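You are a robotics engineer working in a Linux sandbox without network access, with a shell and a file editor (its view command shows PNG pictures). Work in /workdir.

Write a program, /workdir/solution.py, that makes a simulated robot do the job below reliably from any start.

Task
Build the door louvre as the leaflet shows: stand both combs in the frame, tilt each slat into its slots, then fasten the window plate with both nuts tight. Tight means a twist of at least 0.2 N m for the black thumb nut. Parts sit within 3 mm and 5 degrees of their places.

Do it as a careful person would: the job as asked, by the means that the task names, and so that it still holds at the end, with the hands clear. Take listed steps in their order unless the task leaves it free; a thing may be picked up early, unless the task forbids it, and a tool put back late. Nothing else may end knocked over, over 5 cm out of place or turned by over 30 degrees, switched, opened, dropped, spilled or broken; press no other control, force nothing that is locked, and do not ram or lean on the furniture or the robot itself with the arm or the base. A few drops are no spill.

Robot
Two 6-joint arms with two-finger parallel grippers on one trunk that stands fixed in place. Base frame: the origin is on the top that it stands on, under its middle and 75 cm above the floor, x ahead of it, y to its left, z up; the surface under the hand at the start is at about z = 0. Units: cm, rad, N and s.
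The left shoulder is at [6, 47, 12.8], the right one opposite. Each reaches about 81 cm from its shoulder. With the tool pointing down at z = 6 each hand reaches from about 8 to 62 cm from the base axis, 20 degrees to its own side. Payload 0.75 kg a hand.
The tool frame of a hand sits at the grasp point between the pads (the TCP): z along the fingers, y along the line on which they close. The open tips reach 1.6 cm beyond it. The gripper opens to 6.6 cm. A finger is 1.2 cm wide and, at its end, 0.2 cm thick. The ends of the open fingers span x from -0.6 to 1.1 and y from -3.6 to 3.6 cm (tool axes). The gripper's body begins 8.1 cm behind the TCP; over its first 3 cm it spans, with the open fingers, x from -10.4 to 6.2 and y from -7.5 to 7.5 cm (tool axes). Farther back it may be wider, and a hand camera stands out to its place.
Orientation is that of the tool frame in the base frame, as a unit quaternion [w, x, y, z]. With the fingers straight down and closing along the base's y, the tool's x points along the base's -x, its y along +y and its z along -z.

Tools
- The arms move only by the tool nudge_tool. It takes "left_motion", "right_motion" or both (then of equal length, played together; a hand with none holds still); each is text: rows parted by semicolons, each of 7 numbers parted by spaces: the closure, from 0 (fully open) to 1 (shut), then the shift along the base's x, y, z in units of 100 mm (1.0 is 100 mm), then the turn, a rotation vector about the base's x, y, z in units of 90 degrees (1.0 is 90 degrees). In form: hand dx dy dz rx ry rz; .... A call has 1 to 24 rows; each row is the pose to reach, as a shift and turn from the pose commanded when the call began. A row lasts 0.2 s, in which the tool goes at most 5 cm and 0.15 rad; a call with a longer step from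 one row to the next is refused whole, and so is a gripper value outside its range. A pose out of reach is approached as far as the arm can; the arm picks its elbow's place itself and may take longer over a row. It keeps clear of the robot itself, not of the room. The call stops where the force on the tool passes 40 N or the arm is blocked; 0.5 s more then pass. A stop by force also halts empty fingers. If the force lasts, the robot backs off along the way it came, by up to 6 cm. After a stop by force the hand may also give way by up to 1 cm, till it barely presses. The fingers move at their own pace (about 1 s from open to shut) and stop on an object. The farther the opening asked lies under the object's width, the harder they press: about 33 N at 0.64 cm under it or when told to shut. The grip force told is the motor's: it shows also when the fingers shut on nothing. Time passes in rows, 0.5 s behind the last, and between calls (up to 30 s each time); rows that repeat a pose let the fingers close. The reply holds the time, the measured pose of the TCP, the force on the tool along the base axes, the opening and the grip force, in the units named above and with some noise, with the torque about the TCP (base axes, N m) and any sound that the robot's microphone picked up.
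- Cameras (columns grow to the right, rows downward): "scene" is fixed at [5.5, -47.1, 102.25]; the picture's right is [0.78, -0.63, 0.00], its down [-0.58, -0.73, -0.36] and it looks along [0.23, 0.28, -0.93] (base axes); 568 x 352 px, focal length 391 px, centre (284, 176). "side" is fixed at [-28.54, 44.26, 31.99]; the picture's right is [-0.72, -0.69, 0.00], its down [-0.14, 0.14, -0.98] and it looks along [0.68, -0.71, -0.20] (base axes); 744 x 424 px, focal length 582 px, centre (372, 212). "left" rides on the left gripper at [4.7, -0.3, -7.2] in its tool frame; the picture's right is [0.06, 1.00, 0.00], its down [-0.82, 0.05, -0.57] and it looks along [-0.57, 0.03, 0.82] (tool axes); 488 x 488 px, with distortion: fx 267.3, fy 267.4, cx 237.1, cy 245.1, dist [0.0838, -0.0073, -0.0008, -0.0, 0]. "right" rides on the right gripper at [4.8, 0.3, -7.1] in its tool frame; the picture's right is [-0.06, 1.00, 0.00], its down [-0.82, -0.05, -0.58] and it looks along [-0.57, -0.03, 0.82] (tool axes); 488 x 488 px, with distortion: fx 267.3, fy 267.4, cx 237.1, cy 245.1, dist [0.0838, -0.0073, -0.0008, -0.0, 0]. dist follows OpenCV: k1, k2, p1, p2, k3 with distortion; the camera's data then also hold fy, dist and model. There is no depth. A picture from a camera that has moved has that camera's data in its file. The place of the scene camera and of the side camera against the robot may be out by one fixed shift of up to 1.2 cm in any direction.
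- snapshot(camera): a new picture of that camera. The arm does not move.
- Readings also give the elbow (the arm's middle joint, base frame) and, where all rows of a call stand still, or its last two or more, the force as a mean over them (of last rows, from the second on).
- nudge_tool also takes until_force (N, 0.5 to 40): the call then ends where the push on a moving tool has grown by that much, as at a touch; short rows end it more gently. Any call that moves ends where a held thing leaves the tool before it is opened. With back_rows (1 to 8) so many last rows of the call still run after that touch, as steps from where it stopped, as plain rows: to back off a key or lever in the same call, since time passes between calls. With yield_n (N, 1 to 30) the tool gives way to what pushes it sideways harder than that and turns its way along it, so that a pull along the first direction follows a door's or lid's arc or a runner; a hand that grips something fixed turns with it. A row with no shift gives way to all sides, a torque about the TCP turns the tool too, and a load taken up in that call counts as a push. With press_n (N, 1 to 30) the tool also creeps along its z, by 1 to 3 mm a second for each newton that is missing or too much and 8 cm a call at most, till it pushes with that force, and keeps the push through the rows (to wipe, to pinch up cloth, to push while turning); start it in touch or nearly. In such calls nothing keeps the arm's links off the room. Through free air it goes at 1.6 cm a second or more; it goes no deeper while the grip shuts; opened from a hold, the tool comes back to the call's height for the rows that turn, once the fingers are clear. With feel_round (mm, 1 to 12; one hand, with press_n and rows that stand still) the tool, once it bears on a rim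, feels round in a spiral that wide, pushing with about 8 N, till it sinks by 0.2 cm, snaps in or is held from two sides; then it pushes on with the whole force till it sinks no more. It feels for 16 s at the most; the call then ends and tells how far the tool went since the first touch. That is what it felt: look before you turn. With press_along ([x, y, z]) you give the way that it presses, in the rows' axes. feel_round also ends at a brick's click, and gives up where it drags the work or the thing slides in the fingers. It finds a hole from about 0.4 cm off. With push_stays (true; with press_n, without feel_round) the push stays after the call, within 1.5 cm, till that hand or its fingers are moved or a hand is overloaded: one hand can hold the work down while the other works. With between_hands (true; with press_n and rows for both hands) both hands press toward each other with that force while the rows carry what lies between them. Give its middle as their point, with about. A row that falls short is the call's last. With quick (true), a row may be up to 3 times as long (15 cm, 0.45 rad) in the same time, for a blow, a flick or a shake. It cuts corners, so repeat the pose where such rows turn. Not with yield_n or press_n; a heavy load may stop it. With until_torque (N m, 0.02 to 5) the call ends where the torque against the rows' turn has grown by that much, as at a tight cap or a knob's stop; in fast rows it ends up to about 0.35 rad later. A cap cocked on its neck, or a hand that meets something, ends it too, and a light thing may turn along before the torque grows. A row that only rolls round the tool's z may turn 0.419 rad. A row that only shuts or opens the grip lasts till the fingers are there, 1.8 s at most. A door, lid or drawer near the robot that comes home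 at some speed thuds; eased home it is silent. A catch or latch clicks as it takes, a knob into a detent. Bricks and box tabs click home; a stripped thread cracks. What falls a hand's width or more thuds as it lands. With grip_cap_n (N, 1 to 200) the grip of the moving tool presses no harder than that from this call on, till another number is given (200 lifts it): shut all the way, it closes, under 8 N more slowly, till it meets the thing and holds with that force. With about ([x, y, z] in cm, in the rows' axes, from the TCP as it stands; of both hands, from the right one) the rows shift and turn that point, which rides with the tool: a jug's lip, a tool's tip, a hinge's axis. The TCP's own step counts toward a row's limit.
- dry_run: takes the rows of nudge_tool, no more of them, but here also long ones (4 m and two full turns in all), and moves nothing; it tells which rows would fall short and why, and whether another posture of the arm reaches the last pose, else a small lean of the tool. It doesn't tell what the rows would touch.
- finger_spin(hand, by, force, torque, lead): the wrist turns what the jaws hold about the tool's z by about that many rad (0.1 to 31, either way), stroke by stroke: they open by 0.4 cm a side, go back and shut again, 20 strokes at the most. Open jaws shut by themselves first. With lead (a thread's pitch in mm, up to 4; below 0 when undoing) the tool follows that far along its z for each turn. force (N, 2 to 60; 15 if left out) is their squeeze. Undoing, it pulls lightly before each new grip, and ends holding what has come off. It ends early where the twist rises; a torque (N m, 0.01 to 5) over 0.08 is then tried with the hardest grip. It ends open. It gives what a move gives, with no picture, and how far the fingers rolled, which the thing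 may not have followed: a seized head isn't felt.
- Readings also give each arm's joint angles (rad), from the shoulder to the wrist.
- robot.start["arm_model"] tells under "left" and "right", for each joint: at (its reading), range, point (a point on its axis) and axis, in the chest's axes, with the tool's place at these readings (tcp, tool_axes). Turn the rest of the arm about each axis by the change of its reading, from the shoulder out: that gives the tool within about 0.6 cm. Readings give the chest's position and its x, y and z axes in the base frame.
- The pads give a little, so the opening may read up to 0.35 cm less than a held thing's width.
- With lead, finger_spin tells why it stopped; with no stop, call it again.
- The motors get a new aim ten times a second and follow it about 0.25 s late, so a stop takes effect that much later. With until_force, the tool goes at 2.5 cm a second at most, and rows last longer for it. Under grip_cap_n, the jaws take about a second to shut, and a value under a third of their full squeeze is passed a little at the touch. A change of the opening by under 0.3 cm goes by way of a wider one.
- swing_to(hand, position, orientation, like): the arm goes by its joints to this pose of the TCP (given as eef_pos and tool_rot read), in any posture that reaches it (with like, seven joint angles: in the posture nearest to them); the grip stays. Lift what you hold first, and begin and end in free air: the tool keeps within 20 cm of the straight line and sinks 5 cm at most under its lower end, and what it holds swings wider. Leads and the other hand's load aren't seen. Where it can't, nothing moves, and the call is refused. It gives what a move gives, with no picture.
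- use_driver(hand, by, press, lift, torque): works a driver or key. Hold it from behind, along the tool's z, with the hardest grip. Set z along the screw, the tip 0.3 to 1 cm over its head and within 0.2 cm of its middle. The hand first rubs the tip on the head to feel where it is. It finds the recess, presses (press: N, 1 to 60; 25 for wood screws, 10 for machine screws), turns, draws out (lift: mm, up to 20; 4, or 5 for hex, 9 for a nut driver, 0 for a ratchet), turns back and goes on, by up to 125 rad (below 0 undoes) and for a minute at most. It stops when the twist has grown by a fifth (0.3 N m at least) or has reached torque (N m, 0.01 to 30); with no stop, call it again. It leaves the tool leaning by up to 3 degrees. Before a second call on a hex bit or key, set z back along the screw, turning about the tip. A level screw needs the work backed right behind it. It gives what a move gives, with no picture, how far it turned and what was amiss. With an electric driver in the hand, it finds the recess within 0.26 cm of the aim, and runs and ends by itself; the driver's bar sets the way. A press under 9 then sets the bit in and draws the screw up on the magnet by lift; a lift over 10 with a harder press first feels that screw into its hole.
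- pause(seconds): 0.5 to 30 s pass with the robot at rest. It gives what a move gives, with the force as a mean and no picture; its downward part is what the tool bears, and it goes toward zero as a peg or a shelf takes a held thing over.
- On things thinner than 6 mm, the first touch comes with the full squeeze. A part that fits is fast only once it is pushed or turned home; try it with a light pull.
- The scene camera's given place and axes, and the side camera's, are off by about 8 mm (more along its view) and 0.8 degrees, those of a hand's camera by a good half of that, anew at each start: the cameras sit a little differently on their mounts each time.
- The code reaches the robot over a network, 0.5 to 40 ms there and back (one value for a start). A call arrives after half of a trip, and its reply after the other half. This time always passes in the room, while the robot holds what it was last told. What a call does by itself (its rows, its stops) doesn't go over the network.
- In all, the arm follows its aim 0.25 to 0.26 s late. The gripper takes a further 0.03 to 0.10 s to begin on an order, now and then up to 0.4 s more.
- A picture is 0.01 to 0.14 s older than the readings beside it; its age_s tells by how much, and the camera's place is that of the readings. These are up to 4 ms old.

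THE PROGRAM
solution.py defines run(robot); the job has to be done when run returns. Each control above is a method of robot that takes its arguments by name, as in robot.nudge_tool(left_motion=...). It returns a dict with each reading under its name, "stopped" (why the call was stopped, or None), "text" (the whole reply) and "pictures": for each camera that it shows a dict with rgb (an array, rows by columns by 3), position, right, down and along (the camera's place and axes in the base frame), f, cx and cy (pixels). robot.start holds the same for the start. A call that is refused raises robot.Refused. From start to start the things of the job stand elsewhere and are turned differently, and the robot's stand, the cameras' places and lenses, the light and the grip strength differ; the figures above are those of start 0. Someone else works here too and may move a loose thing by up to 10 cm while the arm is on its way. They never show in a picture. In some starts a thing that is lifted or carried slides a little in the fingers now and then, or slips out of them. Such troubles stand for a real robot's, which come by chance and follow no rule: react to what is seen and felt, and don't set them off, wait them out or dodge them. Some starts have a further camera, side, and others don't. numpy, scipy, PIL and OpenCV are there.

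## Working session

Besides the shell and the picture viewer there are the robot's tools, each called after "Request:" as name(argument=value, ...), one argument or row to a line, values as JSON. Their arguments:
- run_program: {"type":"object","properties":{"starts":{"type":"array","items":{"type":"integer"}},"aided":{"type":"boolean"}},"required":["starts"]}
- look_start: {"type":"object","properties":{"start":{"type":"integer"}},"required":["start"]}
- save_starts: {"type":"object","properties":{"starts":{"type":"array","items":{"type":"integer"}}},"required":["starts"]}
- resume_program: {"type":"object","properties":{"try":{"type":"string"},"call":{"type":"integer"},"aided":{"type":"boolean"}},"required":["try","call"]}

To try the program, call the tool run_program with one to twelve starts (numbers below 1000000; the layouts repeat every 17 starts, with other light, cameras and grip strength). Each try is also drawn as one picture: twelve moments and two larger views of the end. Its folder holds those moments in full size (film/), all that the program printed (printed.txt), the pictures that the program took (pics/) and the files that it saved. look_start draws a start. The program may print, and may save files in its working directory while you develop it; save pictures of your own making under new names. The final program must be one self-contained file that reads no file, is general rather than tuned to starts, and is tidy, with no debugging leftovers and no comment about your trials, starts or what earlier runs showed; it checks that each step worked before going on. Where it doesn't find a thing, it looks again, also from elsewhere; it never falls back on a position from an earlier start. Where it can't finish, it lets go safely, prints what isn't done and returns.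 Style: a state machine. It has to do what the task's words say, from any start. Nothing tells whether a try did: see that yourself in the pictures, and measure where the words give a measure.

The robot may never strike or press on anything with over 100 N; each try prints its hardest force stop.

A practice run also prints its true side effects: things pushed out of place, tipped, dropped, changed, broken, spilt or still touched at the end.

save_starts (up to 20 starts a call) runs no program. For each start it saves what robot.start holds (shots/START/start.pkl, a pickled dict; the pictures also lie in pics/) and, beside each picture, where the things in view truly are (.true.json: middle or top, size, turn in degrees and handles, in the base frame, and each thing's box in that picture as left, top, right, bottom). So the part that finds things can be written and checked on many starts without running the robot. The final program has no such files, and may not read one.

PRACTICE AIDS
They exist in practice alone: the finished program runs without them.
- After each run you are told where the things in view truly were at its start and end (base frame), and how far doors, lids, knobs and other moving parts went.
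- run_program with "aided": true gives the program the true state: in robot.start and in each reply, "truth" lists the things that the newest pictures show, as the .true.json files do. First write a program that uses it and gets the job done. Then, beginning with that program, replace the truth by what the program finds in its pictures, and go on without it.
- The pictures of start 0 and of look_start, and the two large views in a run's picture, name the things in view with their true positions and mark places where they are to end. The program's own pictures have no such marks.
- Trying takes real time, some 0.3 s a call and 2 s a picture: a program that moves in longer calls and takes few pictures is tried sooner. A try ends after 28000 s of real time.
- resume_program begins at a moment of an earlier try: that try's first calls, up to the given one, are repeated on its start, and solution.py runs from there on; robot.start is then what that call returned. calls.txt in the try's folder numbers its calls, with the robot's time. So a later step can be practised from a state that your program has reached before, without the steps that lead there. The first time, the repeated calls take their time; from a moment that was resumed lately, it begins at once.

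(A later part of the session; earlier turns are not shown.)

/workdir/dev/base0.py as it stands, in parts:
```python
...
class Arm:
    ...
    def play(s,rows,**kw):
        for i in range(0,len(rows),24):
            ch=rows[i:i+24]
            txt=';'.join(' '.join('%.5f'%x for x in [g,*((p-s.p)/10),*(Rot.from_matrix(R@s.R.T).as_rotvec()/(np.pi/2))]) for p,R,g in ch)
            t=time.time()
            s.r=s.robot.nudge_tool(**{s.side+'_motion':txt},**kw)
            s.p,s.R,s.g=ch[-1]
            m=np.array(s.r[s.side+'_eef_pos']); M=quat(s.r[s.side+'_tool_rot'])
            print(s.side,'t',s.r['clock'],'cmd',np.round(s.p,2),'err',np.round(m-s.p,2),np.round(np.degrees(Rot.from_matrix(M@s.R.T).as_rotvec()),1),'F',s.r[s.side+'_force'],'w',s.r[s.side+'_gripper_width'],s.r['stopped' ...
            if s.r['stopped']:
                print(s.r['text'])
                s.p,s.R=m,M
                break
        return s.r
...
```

```bash
cd /workdir; ls runs/003_start0 runs/003_start0/pics | head -80; head -30 runs/003_start0/printed.txt; cat > dev/mont.py <<'EOF'
import sys,pickle,glob,cv2,numpy as np
def mont(ims,out,cols=3):
    h=max(i.shape[0] for i in ims); w=max(i.shape[1] for i in ims)
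    ims=[cv2.copyMakeBorder(i,0,h-i.shape[0],0,w-i.shape[1],0) for i in ims]
    while len(ims)%cols: ims.append(ims[0]*0)
    cv2.imwrite(out,np.vstack([np.hstack(ims[i:i+cols]) for i in range(0,len(ims),cols)]))
if __name__=='__main__':
    out=sys.argv[1]; sc=float(sys.argv[2]); cols=int(sys.argv[3]); ims=[]
    for f in sys.argv[4:]:
        if f.endswith('pkl'):
            d=pickle.load(open(f,'rb')); c=d['cam']; im=d['pictures'][c]['rgb'][:,:,::-1]
        else: im=cv2.imread(f); c='right' if ('right' in f or 'left' in f) else ''
        if c in('left','right'): im=im[::-1,::-1]
        im=cv2.resize(np.ascontiguousarray(im),None,fx=sc,fy=sc,interpolation=cv2.INTER_CUBIC)
        cv2.putText(im,f.split('/')[-1][:-4],(5,18),0,.55,(0,0,255),1)
        ims.append(im)
    mont(ims,out,cols)
EOF
python3 dev/mont.py v/a.png 1.3 3 $(ls runs/003_start0/snap_*leaf*.pkl)
```

```text
runs/003_start0:
calls.txt
film
film.png
pics
printed.txt
snap_000_leaf.pkl
snap_001_leaf.pkl
snap_002_leaf.pkl
snap_003_leaf.pkl
snap_004_leaf.pkl
snap_005_leaf.pkl
snap_006_frame.pkl
snap_007_frameL.pkl
snap_008_frameR.pkl
snap_009_wallL.pkl
snap_010_wallR.pkl
snap_011_comb.pkl
snap_012_combL.pkl
snap_013_combR.pkl
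snap_014_plate.pkl
snap_015_plateF.pkl
snap_016_plateN.pkl
snap_017_comb2.pkl
snap_018_scene.pkl
snap_019_side.pkl
solution.py

runs/003_start0/pics:
000_left.json
000_left.png
000_right.json
000_right.png
000_scene.json
000_scene.png
000_side.json
000_side.png
003_right.json
003_right.png
006_right.json
006_right.png
008_right.json
008_right.png
010_right.json
010_right.png
012_right.json
012_right.png
015_right.json
015_right.png
018_right.json
018_right.png
020_right.json
020_right.png
023_right.json
023_right.png
025_right.json
025_right.png
030_right.json
030_right.png
034_right.json
034_right.png
036_right.json
036_right.png
038_right.json
038_right.png
042_right.json
042_right.png
044_right.json
044_right.png
046_right.json
046_right.png
048_right.json
048_right.png
049_scene.json
049_scene.png
050_side.json
050_side.png
left t 2.0 cmd [34. 25. 25.] err [ 0.03 -0.24  0.36] [-0.3  0.3  0.3] F [2.2, -1.1, 1.3] w 6.6 None [] 2.0s
clock: 2.0
left_eef_pos: [34.03, 24.76, 25.36]
left_tool_rot: [-0.003, -0.003, 1.0, -0.003]
left_force: [2.2, -1.1, 1.3]
left_ft_torque: [0.04, 0.05, 0.0]
left_gripper_width: 6.6
left_grasp_force: 0.0
left_joint angles: [0.665, -0.002, 0.0, 1.489, 0.01, 1.655, 0.67]
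left_elbow: [10.6, 43.4, 42.79]
right_eef_pos: [33.99, -24.22, 26.46]
right_tool_rot: [-0.008, -0.002, 1.0, -0.005]
right_force: [-0.9, -0.4, -0.9]
right_ft_torque: [-0.01, -0.05, -0.03]
right_gripper_width: 6.6
right_grasp_force: 0.1
right_joint angles: [0.682, 0.024, 0.0, 1.419, 0.002, 1.717, 0.677]
right_elbow: [11.21, -42.8, 42.6]
left joints allow a turn about the tool's z of: [3.665, -2.269]
chest position: [-0.0, 0.0, 12.8]
chest axes: [[1.0, 0.0, 0.0], [0.0, 1.0, 0.0], [0.0, 0.0, 1.0]]
dict_keys(['stopped', 'text', 'clock', 'left_eef_pos', 'left_tool_rot', 'left_force', 'left_ft_torque', 'left_gripper_width', 'left_grasp_force', 'left_joint angles', 'left_elbow', 'right_eef_pos', 'right_tool_rot', 'right_force', 'right_ft_torque', 'right_gripper_width', 'right_grasp_force', 'right_joint angles', 'right_elbow', "left joints allow a turn about the tool's z of", 'chest position', 'chest axes', 'truth', 'pictures'])
right t 3.9 cmd [ 50. -14.  22.] err [-0.19 -0.28 -0.46] [-0.4  0.7  0.3] F [-3.9, -4.0, -1.7] w 6.6 None [] 1.6s
right t 5.2 cmd [ 47. -14.  13.] err [-0.02 -0.21 -1.16] [-1.   1.   0.2] F [3.5, 3.0, 0.1] w 6.6 None [] 1.2s
right t 6.8 cmd [ 50.  -24.5  22. ] err [-0.18 -0.06 -1.4 ] [-0.6  1.3  0. ] F [0.0, 1.2, -1.9] w 6.6 None [] 1.3s
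right t 8.2 cmd [ 47.  -24.5  13. ] err [-0.11 -0.22 -0.66] [-0.3  0.9  0.3] F [3.6, 1.0, 0.3] w 6.6 None [] 1.4s
right t 9.7 cmd [ 50. -35.  22.] err [-0.22  0.03 -1.24] [-0.   1.4  0.1] F [0.6, 0.0, -1.1] w 6.6 None [] 1.4s
right t 11.1 cmd [ 47. -35.  13.] err [-0.06 -0.16 -0.36] [0.2 0.8 0.3] F [2.6, 0.2, -0.4] w 6.6 None [] 1.4s
taken
dict_keys(['stopped', 'text', 'taken', 'truth', 'pictures'])
```

View /workdir/v/a.png

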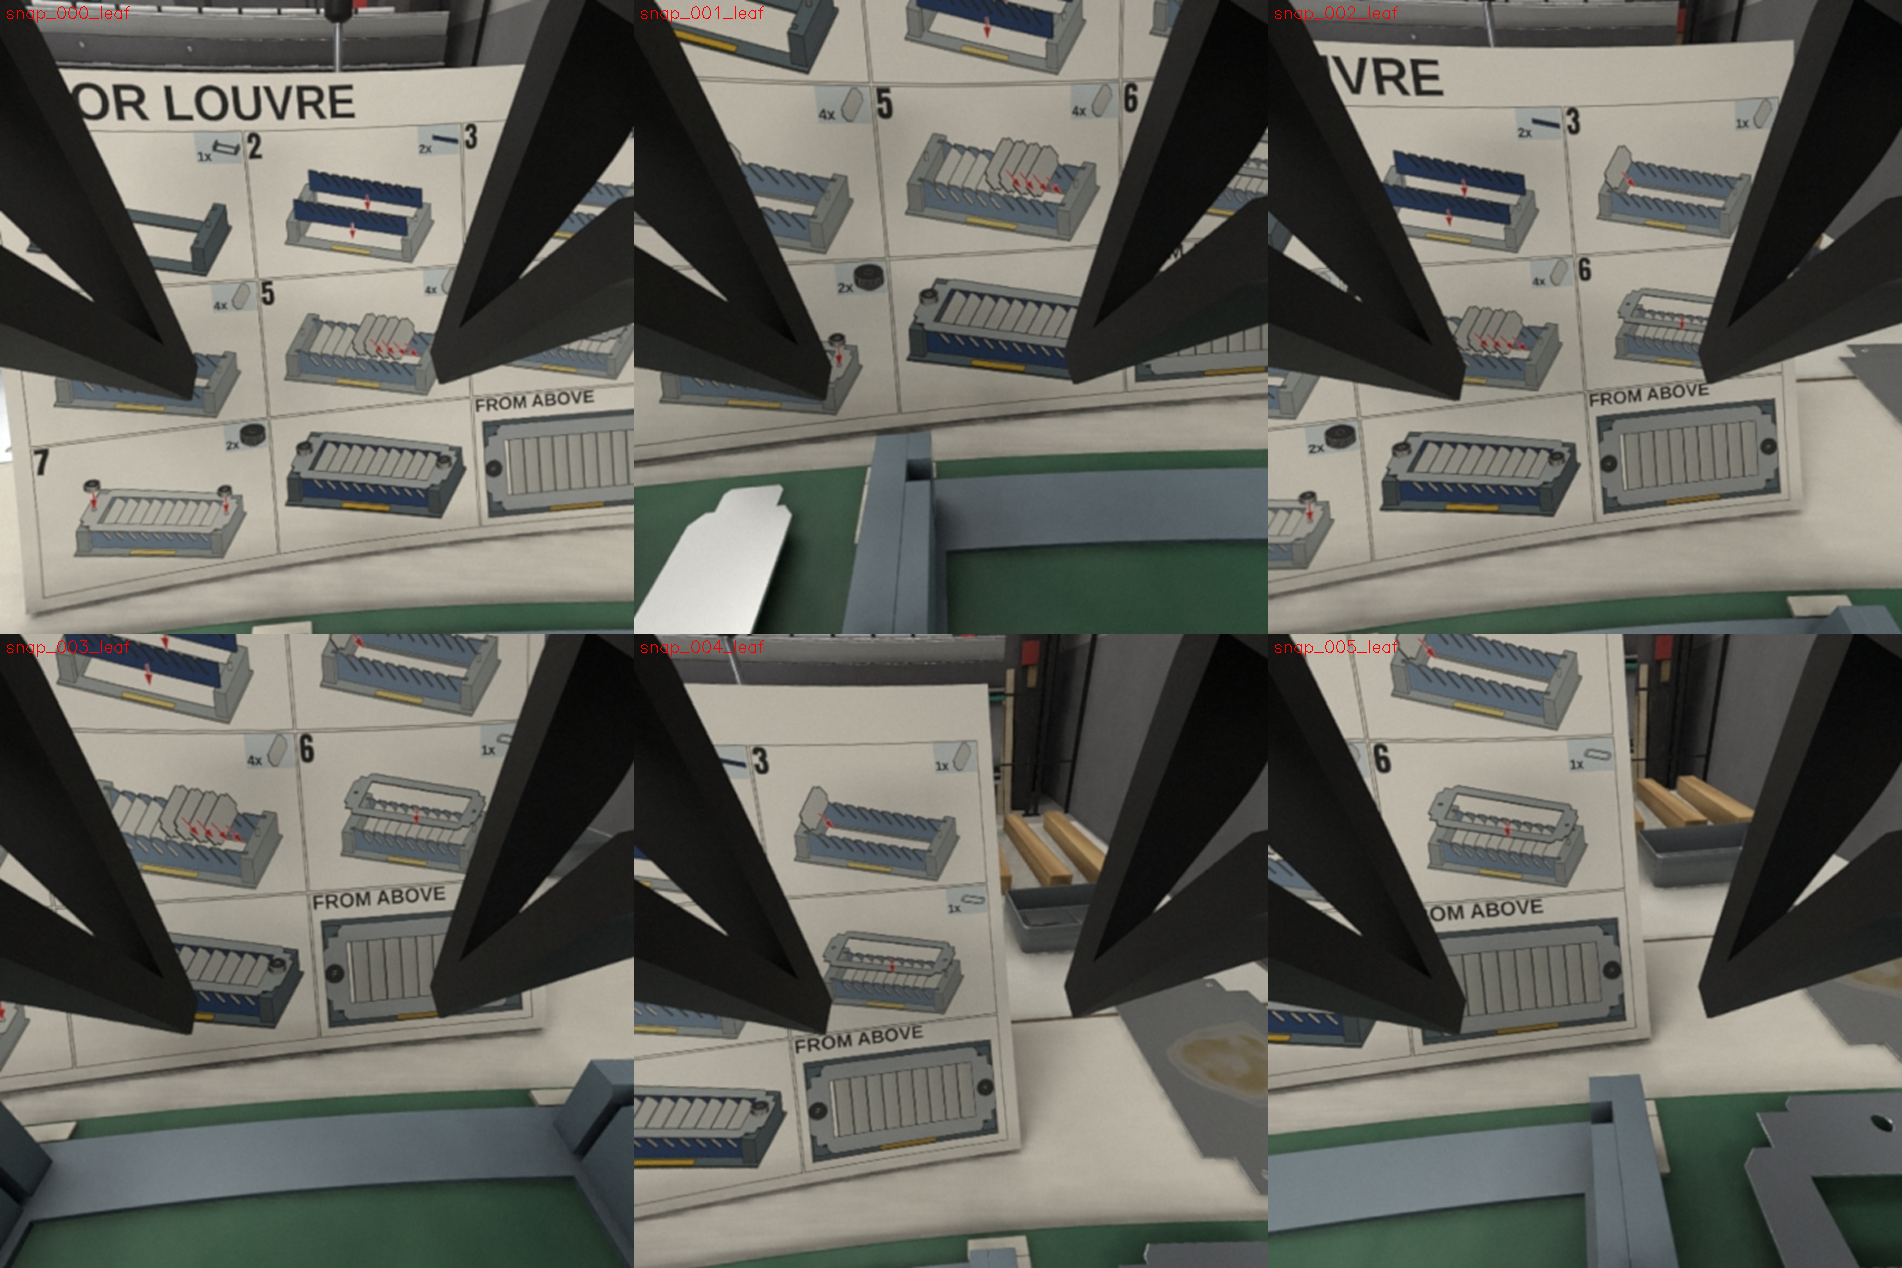

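```bash
cd /workdir; python3 dev/mont.py v/a.png 1.3 3 runs/003_start0/snap_00[6-9]*.pkl runs/003_start0/snap_01[01]*.pkl;  python3 dev/mont.py v/b.png 1.3 3 runs/003_start0/snap_01[2-7]*.pkl
```

```text
(no output)
```

View /workdir/v/a.png

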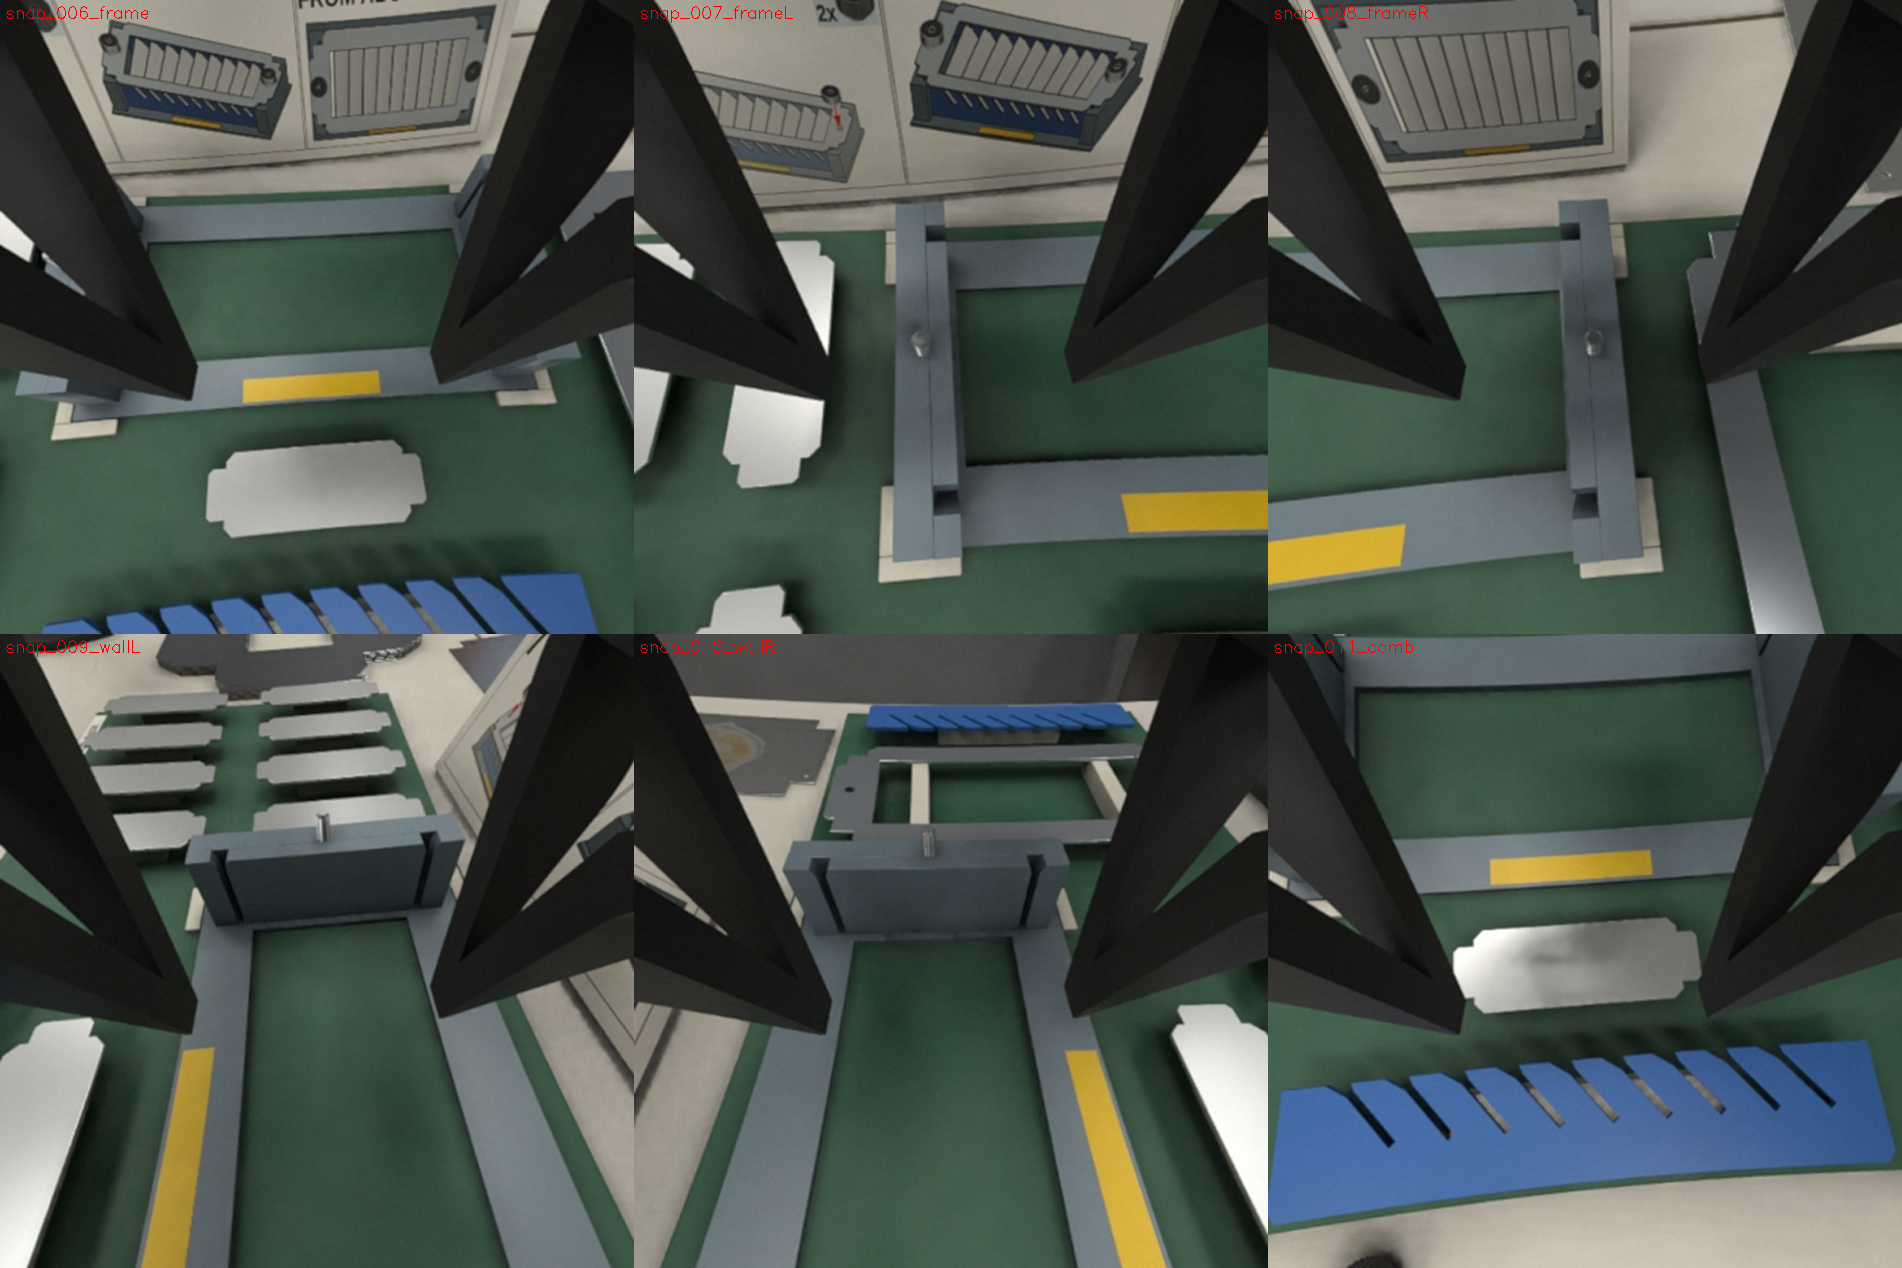

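View /workdir/v/b.png

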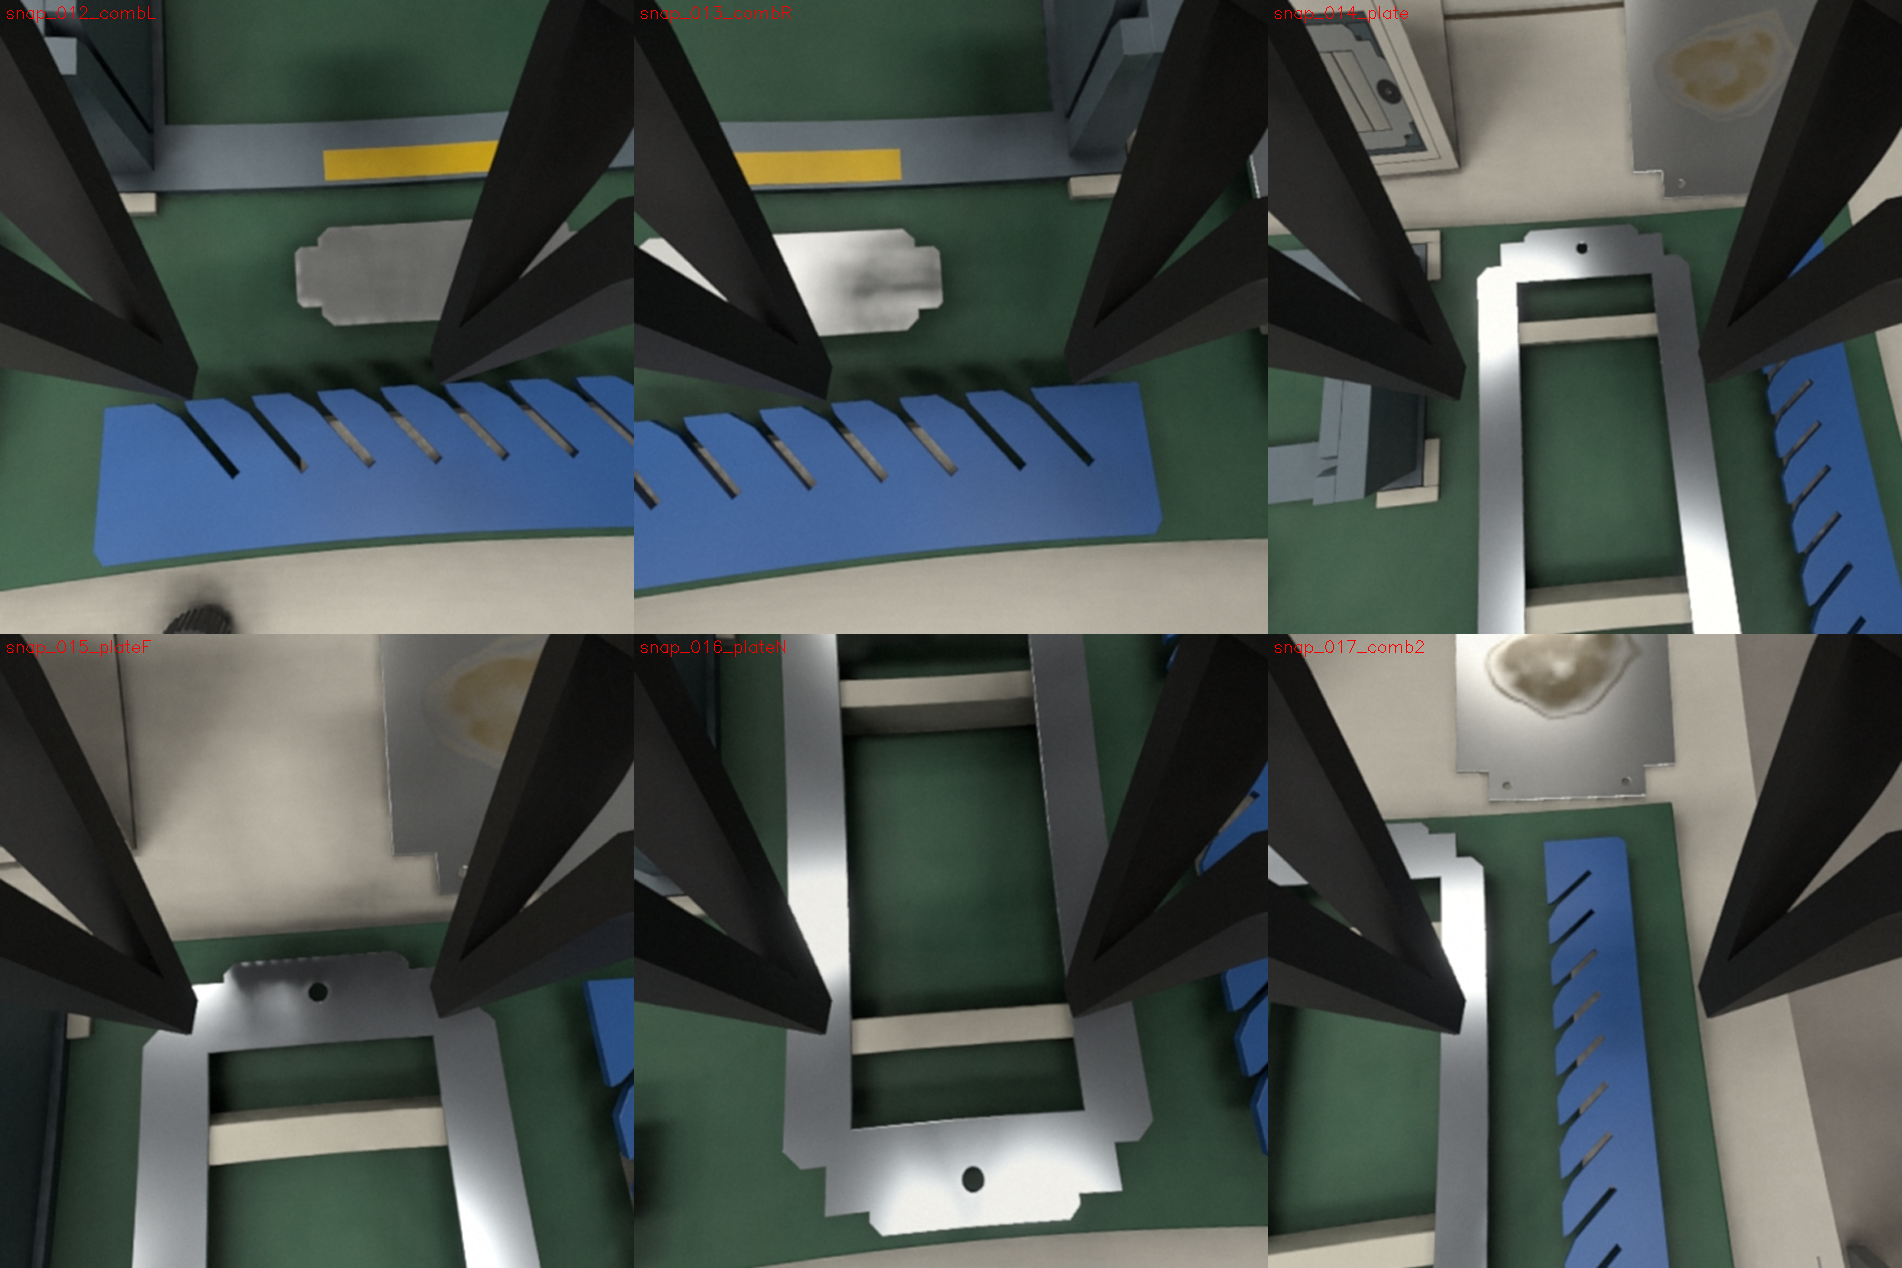

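View /workdir/runs/003_start0/film.png

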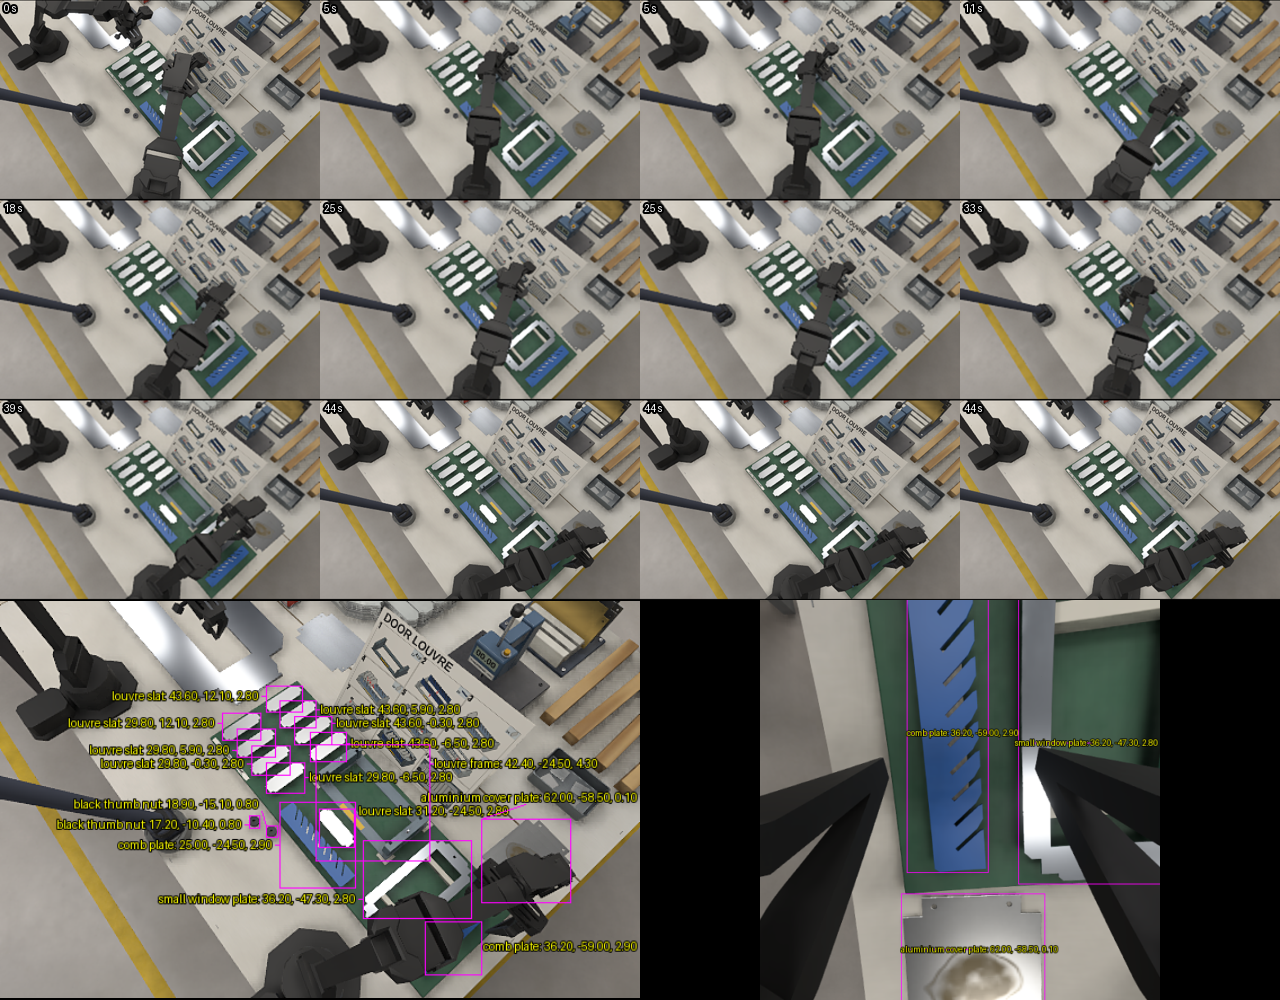

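```bash
cd /workdir; cat > dev/cam0.py <<'EOF'
import numpy as np, cv2, pickle, glob
from scipy.spatial.transform import Rotation as Rot
from scipy.optimize import least_squares
def rv(v): return cv2.Rodrigues(np.asarray(v,float))[0]
class Cam:
    def __init__(s,p):
        s.rgb=p['rgb']; s.t=np.array(p['position'],float)
        R=np.array([p['right'],p['down'],p['along']],float).T
        u,_,v=np.linalg.svd(R); s.R=u@v
        s.f=np.array([p['f'],p.get('fy',p['f'])]); s.c=np.array([p['cx'],p['cy']]); s.d=np.array(p.get('dist',np.zeros(5)))
        s.R0=s.R.copy(); s.t0=s.t.copy()
    def proj(s,X,R=None,t=None):
        R=s.R if R is None else R; t=s.t if t is None else t
        Y=(np.asarray(X,float)-t)@R
        x=Y[...,0]/Y[...,2]; y=Y[...,1]/Y[...,2]; r=x*x+y*y; k1,k2,p1,p2,k3=s.d
        g=1+r*(k1+r*(k2+r*k3))
        return np.stack([x*g+2*p1*x*y+p2*(r+2*x*x),y*g+p1*(r+2*y*y)+2*p2*x*y],-1)*s.f+s.c
    def ray(s,uv):
        K=np.array([[s.f[0],0,s.c[0]],[0,s.f[1],s.c[1]],[0,0,1]])
        x=cv2.undistortPoints(np.array(uv,float).reshape(-1,1,2),K,s.d).reshape(-1,2)
        return np.c_[x,np.ones(len(x))]@s.R.T
    def hit(s,uv,ax,val):
        d=s.ray(uv); return s.t+d*((val-s.t[ax])/d[:,ax])[:,None]
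def load(f):
    d=pickle.load(open(f,'rb')); return Cam(d['pictures'][d['cam']])
def pnp(c,X,uv):
    def f(x): return np.r_[(c.proj(X,rv(x[:3])@c.R0,c.t0+x[3:])-uv).ravel(),x[:3]/.1,x[3:]/1.]
    r=least_squares(f,np.zeros(6)); c.R=rv(r.x[:3])@c.R0; c.t=c.t0+r.x[3:]
    print('pnp',np.round(np.degrees(r.x[:3]),2),np.round(r.x[3:],2),np.round(r.fun[:-6],1))
def rect(c,o,eu,ev,u0,u1,v0,v1,s=60):
    u=np.arange(u0,u1,1/s); v=np.arange(v0,v1,1/s)
    X=np.array(o,float)+u[None,:,None]*np.array(eu)+v[:,None,None]*np.array(ev)
    m=c.proj(X).astype(np.float32)
    im=cv2.remap(c.rgb[:,:,::-1],m[...,0],m[...,1],cv2.INTER_CUBIC).copy()
    ov=im.copy()
    for k in range(int(np.ceil(u0)),int(u1)+1): cv2.line(ov,(int((k-u0)*s),0),(int((k-u0)*s),im.shape[0]),(0,0,255),1); cv2.putText(im,str(k),(int((k-u0)*s)+2,12),0,.45,(0,255,255))
    for k in range(int(np.ceil(v0)),int(v1)+1): cv2.line(ov,(0,int((k-v0)*s)),(im.shape[1],int((k-v0)*s)),(0,0,255),1); cv2.putText(im,str(k),(2,int((k-v0)*s)-2),0,.45,(0,255,255))
    return cv2.addWeighted(im,.75,ov,.25,0)
EOF
cat > dev/m1.py <<'EOF'
from cam0 import *
S=sorted(glob.glob('/workdir/runs/003_start0/snap*.pkl'))
def px(pts,tile):
    p=(np.array(pts,float)-np.array(tile)*634+.5)/1.3-.5
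    return 487-p
c=load(S[11])
# comb corners & slat
X=[(27.2,-12.95,3),(27.2,-36.05,3),(23.15,-36.05,3),(32.1,-19.15,2.9)]
uv=px([(1281,1090),(1867,1041),(1894,1151),(1455,952)],(2,1))
X=[(27.2,-12.95,3),(27.2,-36.05,3),(23.15,-36.05,3),(31.2,-19.15,2.9),(31.2,-29.85,2.9),(33,-24.5,2.9),(29.4,-24.5,2.9)]
uv=px([(1281,1090),(1867,1041),(1894,1151),(1454,974),(1699,958),(1577,922),(1580,1006)],(2,1))
pnp(c,np.array(X),uv)
print(np.round(c.hit(px([(1490,861),(1650,850),(1652,875),(1491,885)],(2,1)),2,1.5),2))
print(np.round(c.hit(px([(1354,686),(1753,673),(1575,829),(1575,887)],(2,1)),2,1.5),2))
a=rect(c,(25,-24.5,3),(0,-1,0),(-1,0,0),-12.5,12.5,-3,3,70)
b=rect(c,(31.2,-24.5,2.9),(0,-1,0),(-1,0,0),-12.5,12.5,-3,3,70)
cv2.imwrite('/workdir/v/a.png',np.vstack([a,b]))
EOF
cd dev; python3 m1.py
```

```text
pnp [-0.26  1.15 -0.16] [ 0.49 -0.2   0.25] [-0.2 -0.5  0.5 -0.2  0.2 -0.9  0.2  0.8 -0.4  2.   0.8 -1.6 -1.1  0.5]
[[ 36.83 -20.46   1.5 ]
 [ 36.92 -28.49   1.5 ]
 [ 35.6  -28.46   1.5 ]
 [ 35.59 -20.46   1.5 ]]
[[ 46.39 -14.16   1.5 ]
 [ 46.33 -34.84   1.5 ]
 [ 38.3  -24.78   1.5 ]
 [ 35.23 -24.57   1.5 ]]
```

View /workdir/v/a.png

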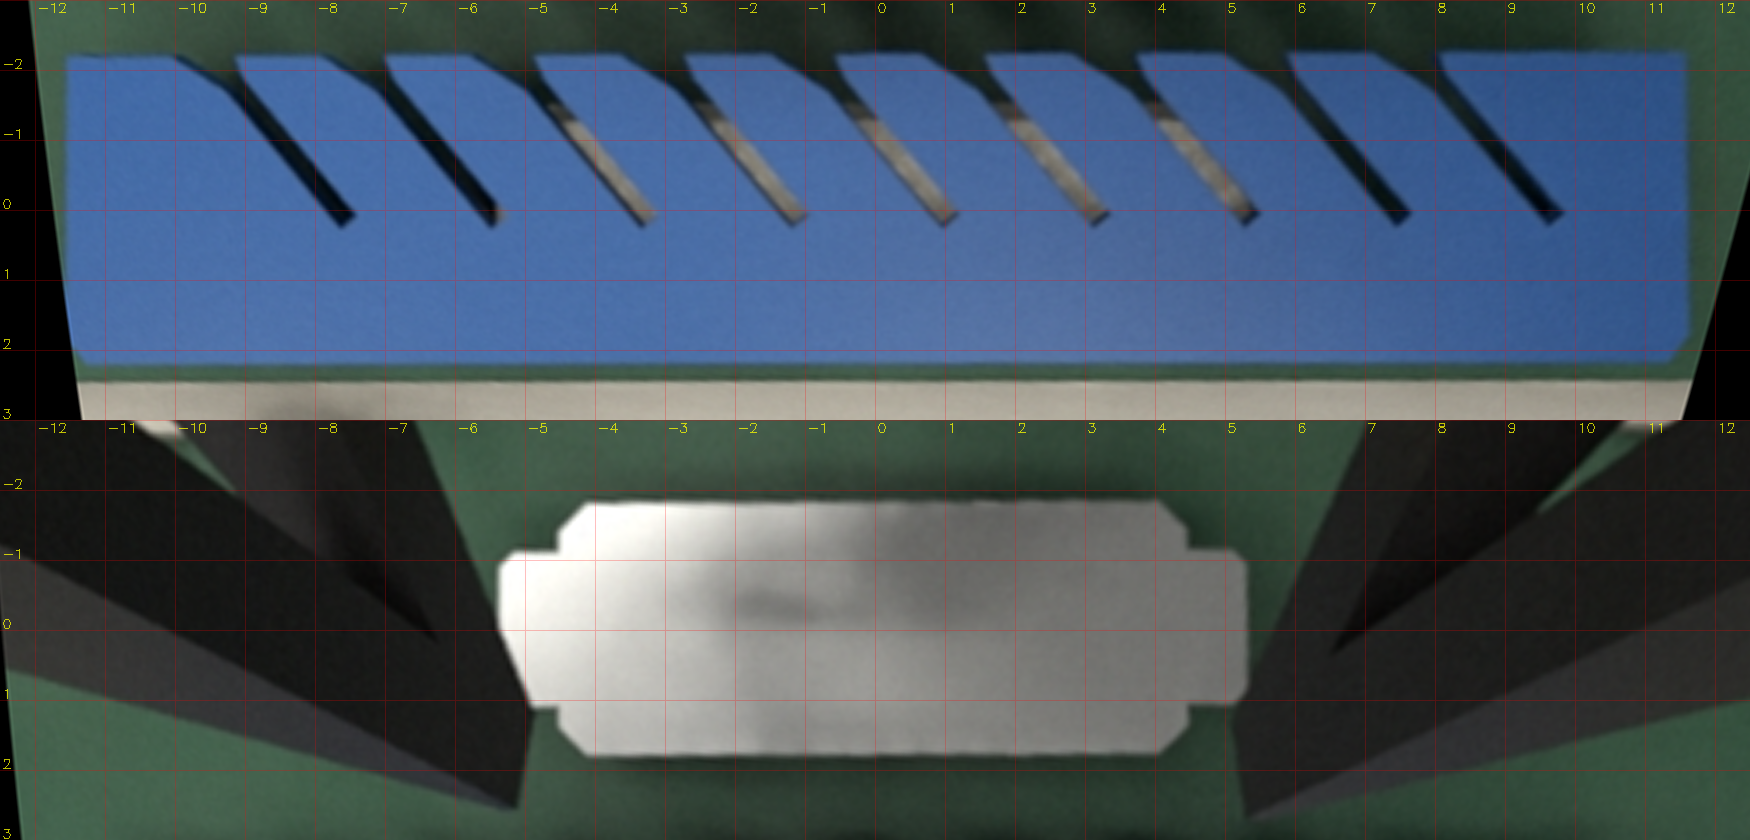

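```bash
cd /workdir/dev; cat > m2.py <<'EOF'
from cam0 import *
S=sorted(glob.glob('/workdir/runs/003_start0/snap*.pkl'))
def px(pts,tile):
    p=(np.array(pts,float)-np.array(tile)*634+.5)/1.3-.5
    return 487-p
O=np.array([42.4,-24.5,1.2])
names='wx yo yi ys xs m zt ox oy sy sz'.split(); p0=np.array([6.2,12.7,10.8,11.6,4.75,.5,4.9,4,10.35,11.9,6.1])
obs={7:((1,0),[('wx,yo,zt',896,205),('wx,yi,zt',943,203),('-wx,yo,zt',893,561),('-xs+m,ys,zt',932,490),('-xs-m,ys,zt',934,515),('xs+m,ys,zt',925,224),('xs-m,ys,zt',926,240),('0,sy,sz',921,345),('-5.5,4,.3',1122,494),('-6.8,4,.3',1130,532)]),
8:((2,0),[('wx,-yo,zt',1606,199),('wx,-yi,zt',1559,201),('-wx,-yo,zt',1642,556),('0,-sy,sz',1594,343),('-5.5,-4,.3',1406,524),('-6.8,-4,.3',1402,565),('-xs+m,-ys,zt',1596,492),('-xs-m,-ys,zt',1598,517),('xs+m,-ys,zt',1579,222),('xs-m,-ys,zt',1580,238)]),
9:((0,1),[('-wx,yo,zt',190,839),('-wx,yi,zt',186,866),('wx,yo,zt',458,815),('wx,yi,zt',465,840),('-wx,yi,.3',212,925),('wx,yi,.3',444,906),('-ox,oy,.3',253,930),('ox,oy,.3',407,919),('-6.8,4,.3',185,1050),('-5.5,4,.3',214,1048),('0,sy,zt',323,840),('0,sy,sz',323,815)]),
10:((1,1),[('wx,-yo,zt',794,841),('wx,-yi,zt',784,868),('-wx,-yo,zt',1060,838),('-wx,-yi,zt',1069,864),('wx,-yi,.3',811,935),('-wx,-yi,.3',1048,927),('ox,-oy,.3',853,942),('-ox,-oy,.3',1012,937),('-6.8,-4,.3',1096,1050),('-5.5,-4,.3',1066,1050),('0,-sy,zt',929,855),('0,-sy,sz',929,829)]),
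6:((0,0),[('-5.5,4,.3',243,380),('-6.8,4,.3',244,402),('-5.5,-4,.3',378,371),('-6.8,-4,.3',381,392),('-7,13.1,.3',70,420),('-7,-13.1,.3',537,388),('ox,oy,.3',147,243),('ox,-oy,.3',452,229),('-wx,yo,zt',16,395),('-wx,-yo,zt',580,357),('-11.2,5.35,1.7',207,495),('-11.2,-5.35,1.7',423,477)])}
C={k:load(S[k]) for k in obs}
def f(x):
    d=dict(zip(names,x[:len(names)])); r=[(x[:len(names)]-p0)/1.]
    for j,(k,(tile,pts)) in enumerate(obs.items()):
        y=x[len(names)+6*j:][:6]; c=C[k]
        X=np.array([eval(p[0],d) for p in pts])+O
        r+=[(c.proj(X,rv(y[:3])@c.R0,c.t0+y[3:])-px([p[1:] for p in pts],tile)).ravel(),y[:3]/.05,y[3:]/1]
    return np.concatenate(r)
r=least_squares(f,np.r_[p0,np.zeros(6*len(obs))],loss='soft_l1')
print(dict(zip(names,np.round(r.x,2)))); print(np.round(r.x[len(names):].reshape(-1,6)*[57,57,57,1,1,1],2)); print(np.abs(r.fun).mean())
for j,k in enumerate(obs):
    y=r.x[len(names)+6*j:][:6]; c=C[k]; c.R=rv(y[:3])@c.R0; c.t=c.t0+y[3:]
d=dict(zip(names,r.x))
a=rect(C[9],O+[0,d['yi'],0],(1,0,0),(0,0,-1),-8,8,-7,1,70)
b=rect(C[7],O+[0,0,d['zt']],(1,0,0),(0,-1,0),-8,8,-14,-9,70)
e=rect(C[7],O+[0,0,.3],(1,0,0),(0,-1,0),-8,8,-15,-9,70)
cv2.imwrite('/workdir/v/a.png',np.vstack([a,b,e]))
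# plate
c=load(S[16]); 
X=np.array([(23.1,-47.3,2.9),(23.1+13.1-11.9,-47.3,2.9)])
uv=px([(975,1227),(972,1179),(783,1100),(1148,1080),(783,700),(1087,700)],(1,1))
print(np.round(c.hit(uv,2,2.9),2))
a=rect(c,(36.2,-47.3,2.9),(1,0,0),(0,-1,0),-14,8,-7.5,7.5,50)
c=load(S[15]); b=rect(c,(36.2,-47.3,2.9),(1,0,0),(0,-1,0),-1,15,-7.5,7.5,50)
cv2.imwrite('/workdir/v/b.png',np.hstack([a,b]))
EOF
python3 m2.py
```

```text
{'wx': np.float64(6.21), 'yo': np.float64(12.77), 'yi': np.float64(10.86), 'ys': np.float64(11.58), 'xs': np.float64(4.82), 'm': np.float64(0.34), 'zt': np.float64(4.58), 'ox': np.float64(4.16), 'oy': np.float64(10.3), 'sy': np.float64(11.78), 'sz': np.float64(5.85)}
[[ 1.17  1.4   0.08  0.45 -0.7   0.21]
 [-0.11  1.27 -0.62  0.48 -0.19  0.21]
 [-0.48  1.32  0.08  0.49  0.27  0.21]
 [-1.67  0.89 -0.26 -0.2   0.08 -0.27]
 [-0.31 -0.04 -0.29  0.08 -0.2   0.1 ]]
0.4655381092531259
[[ 22.99 -47.17   2.9 ]
 [ 24.27 -47.18   2.9 ]
 [ 27.11 -41.07   2.9 ]
 [ 26.92 -53.38   2.9 ]
 [ 42.26 -40.93   2.9 ]
 [ 41.73 -53.09   2.9 ]]
```

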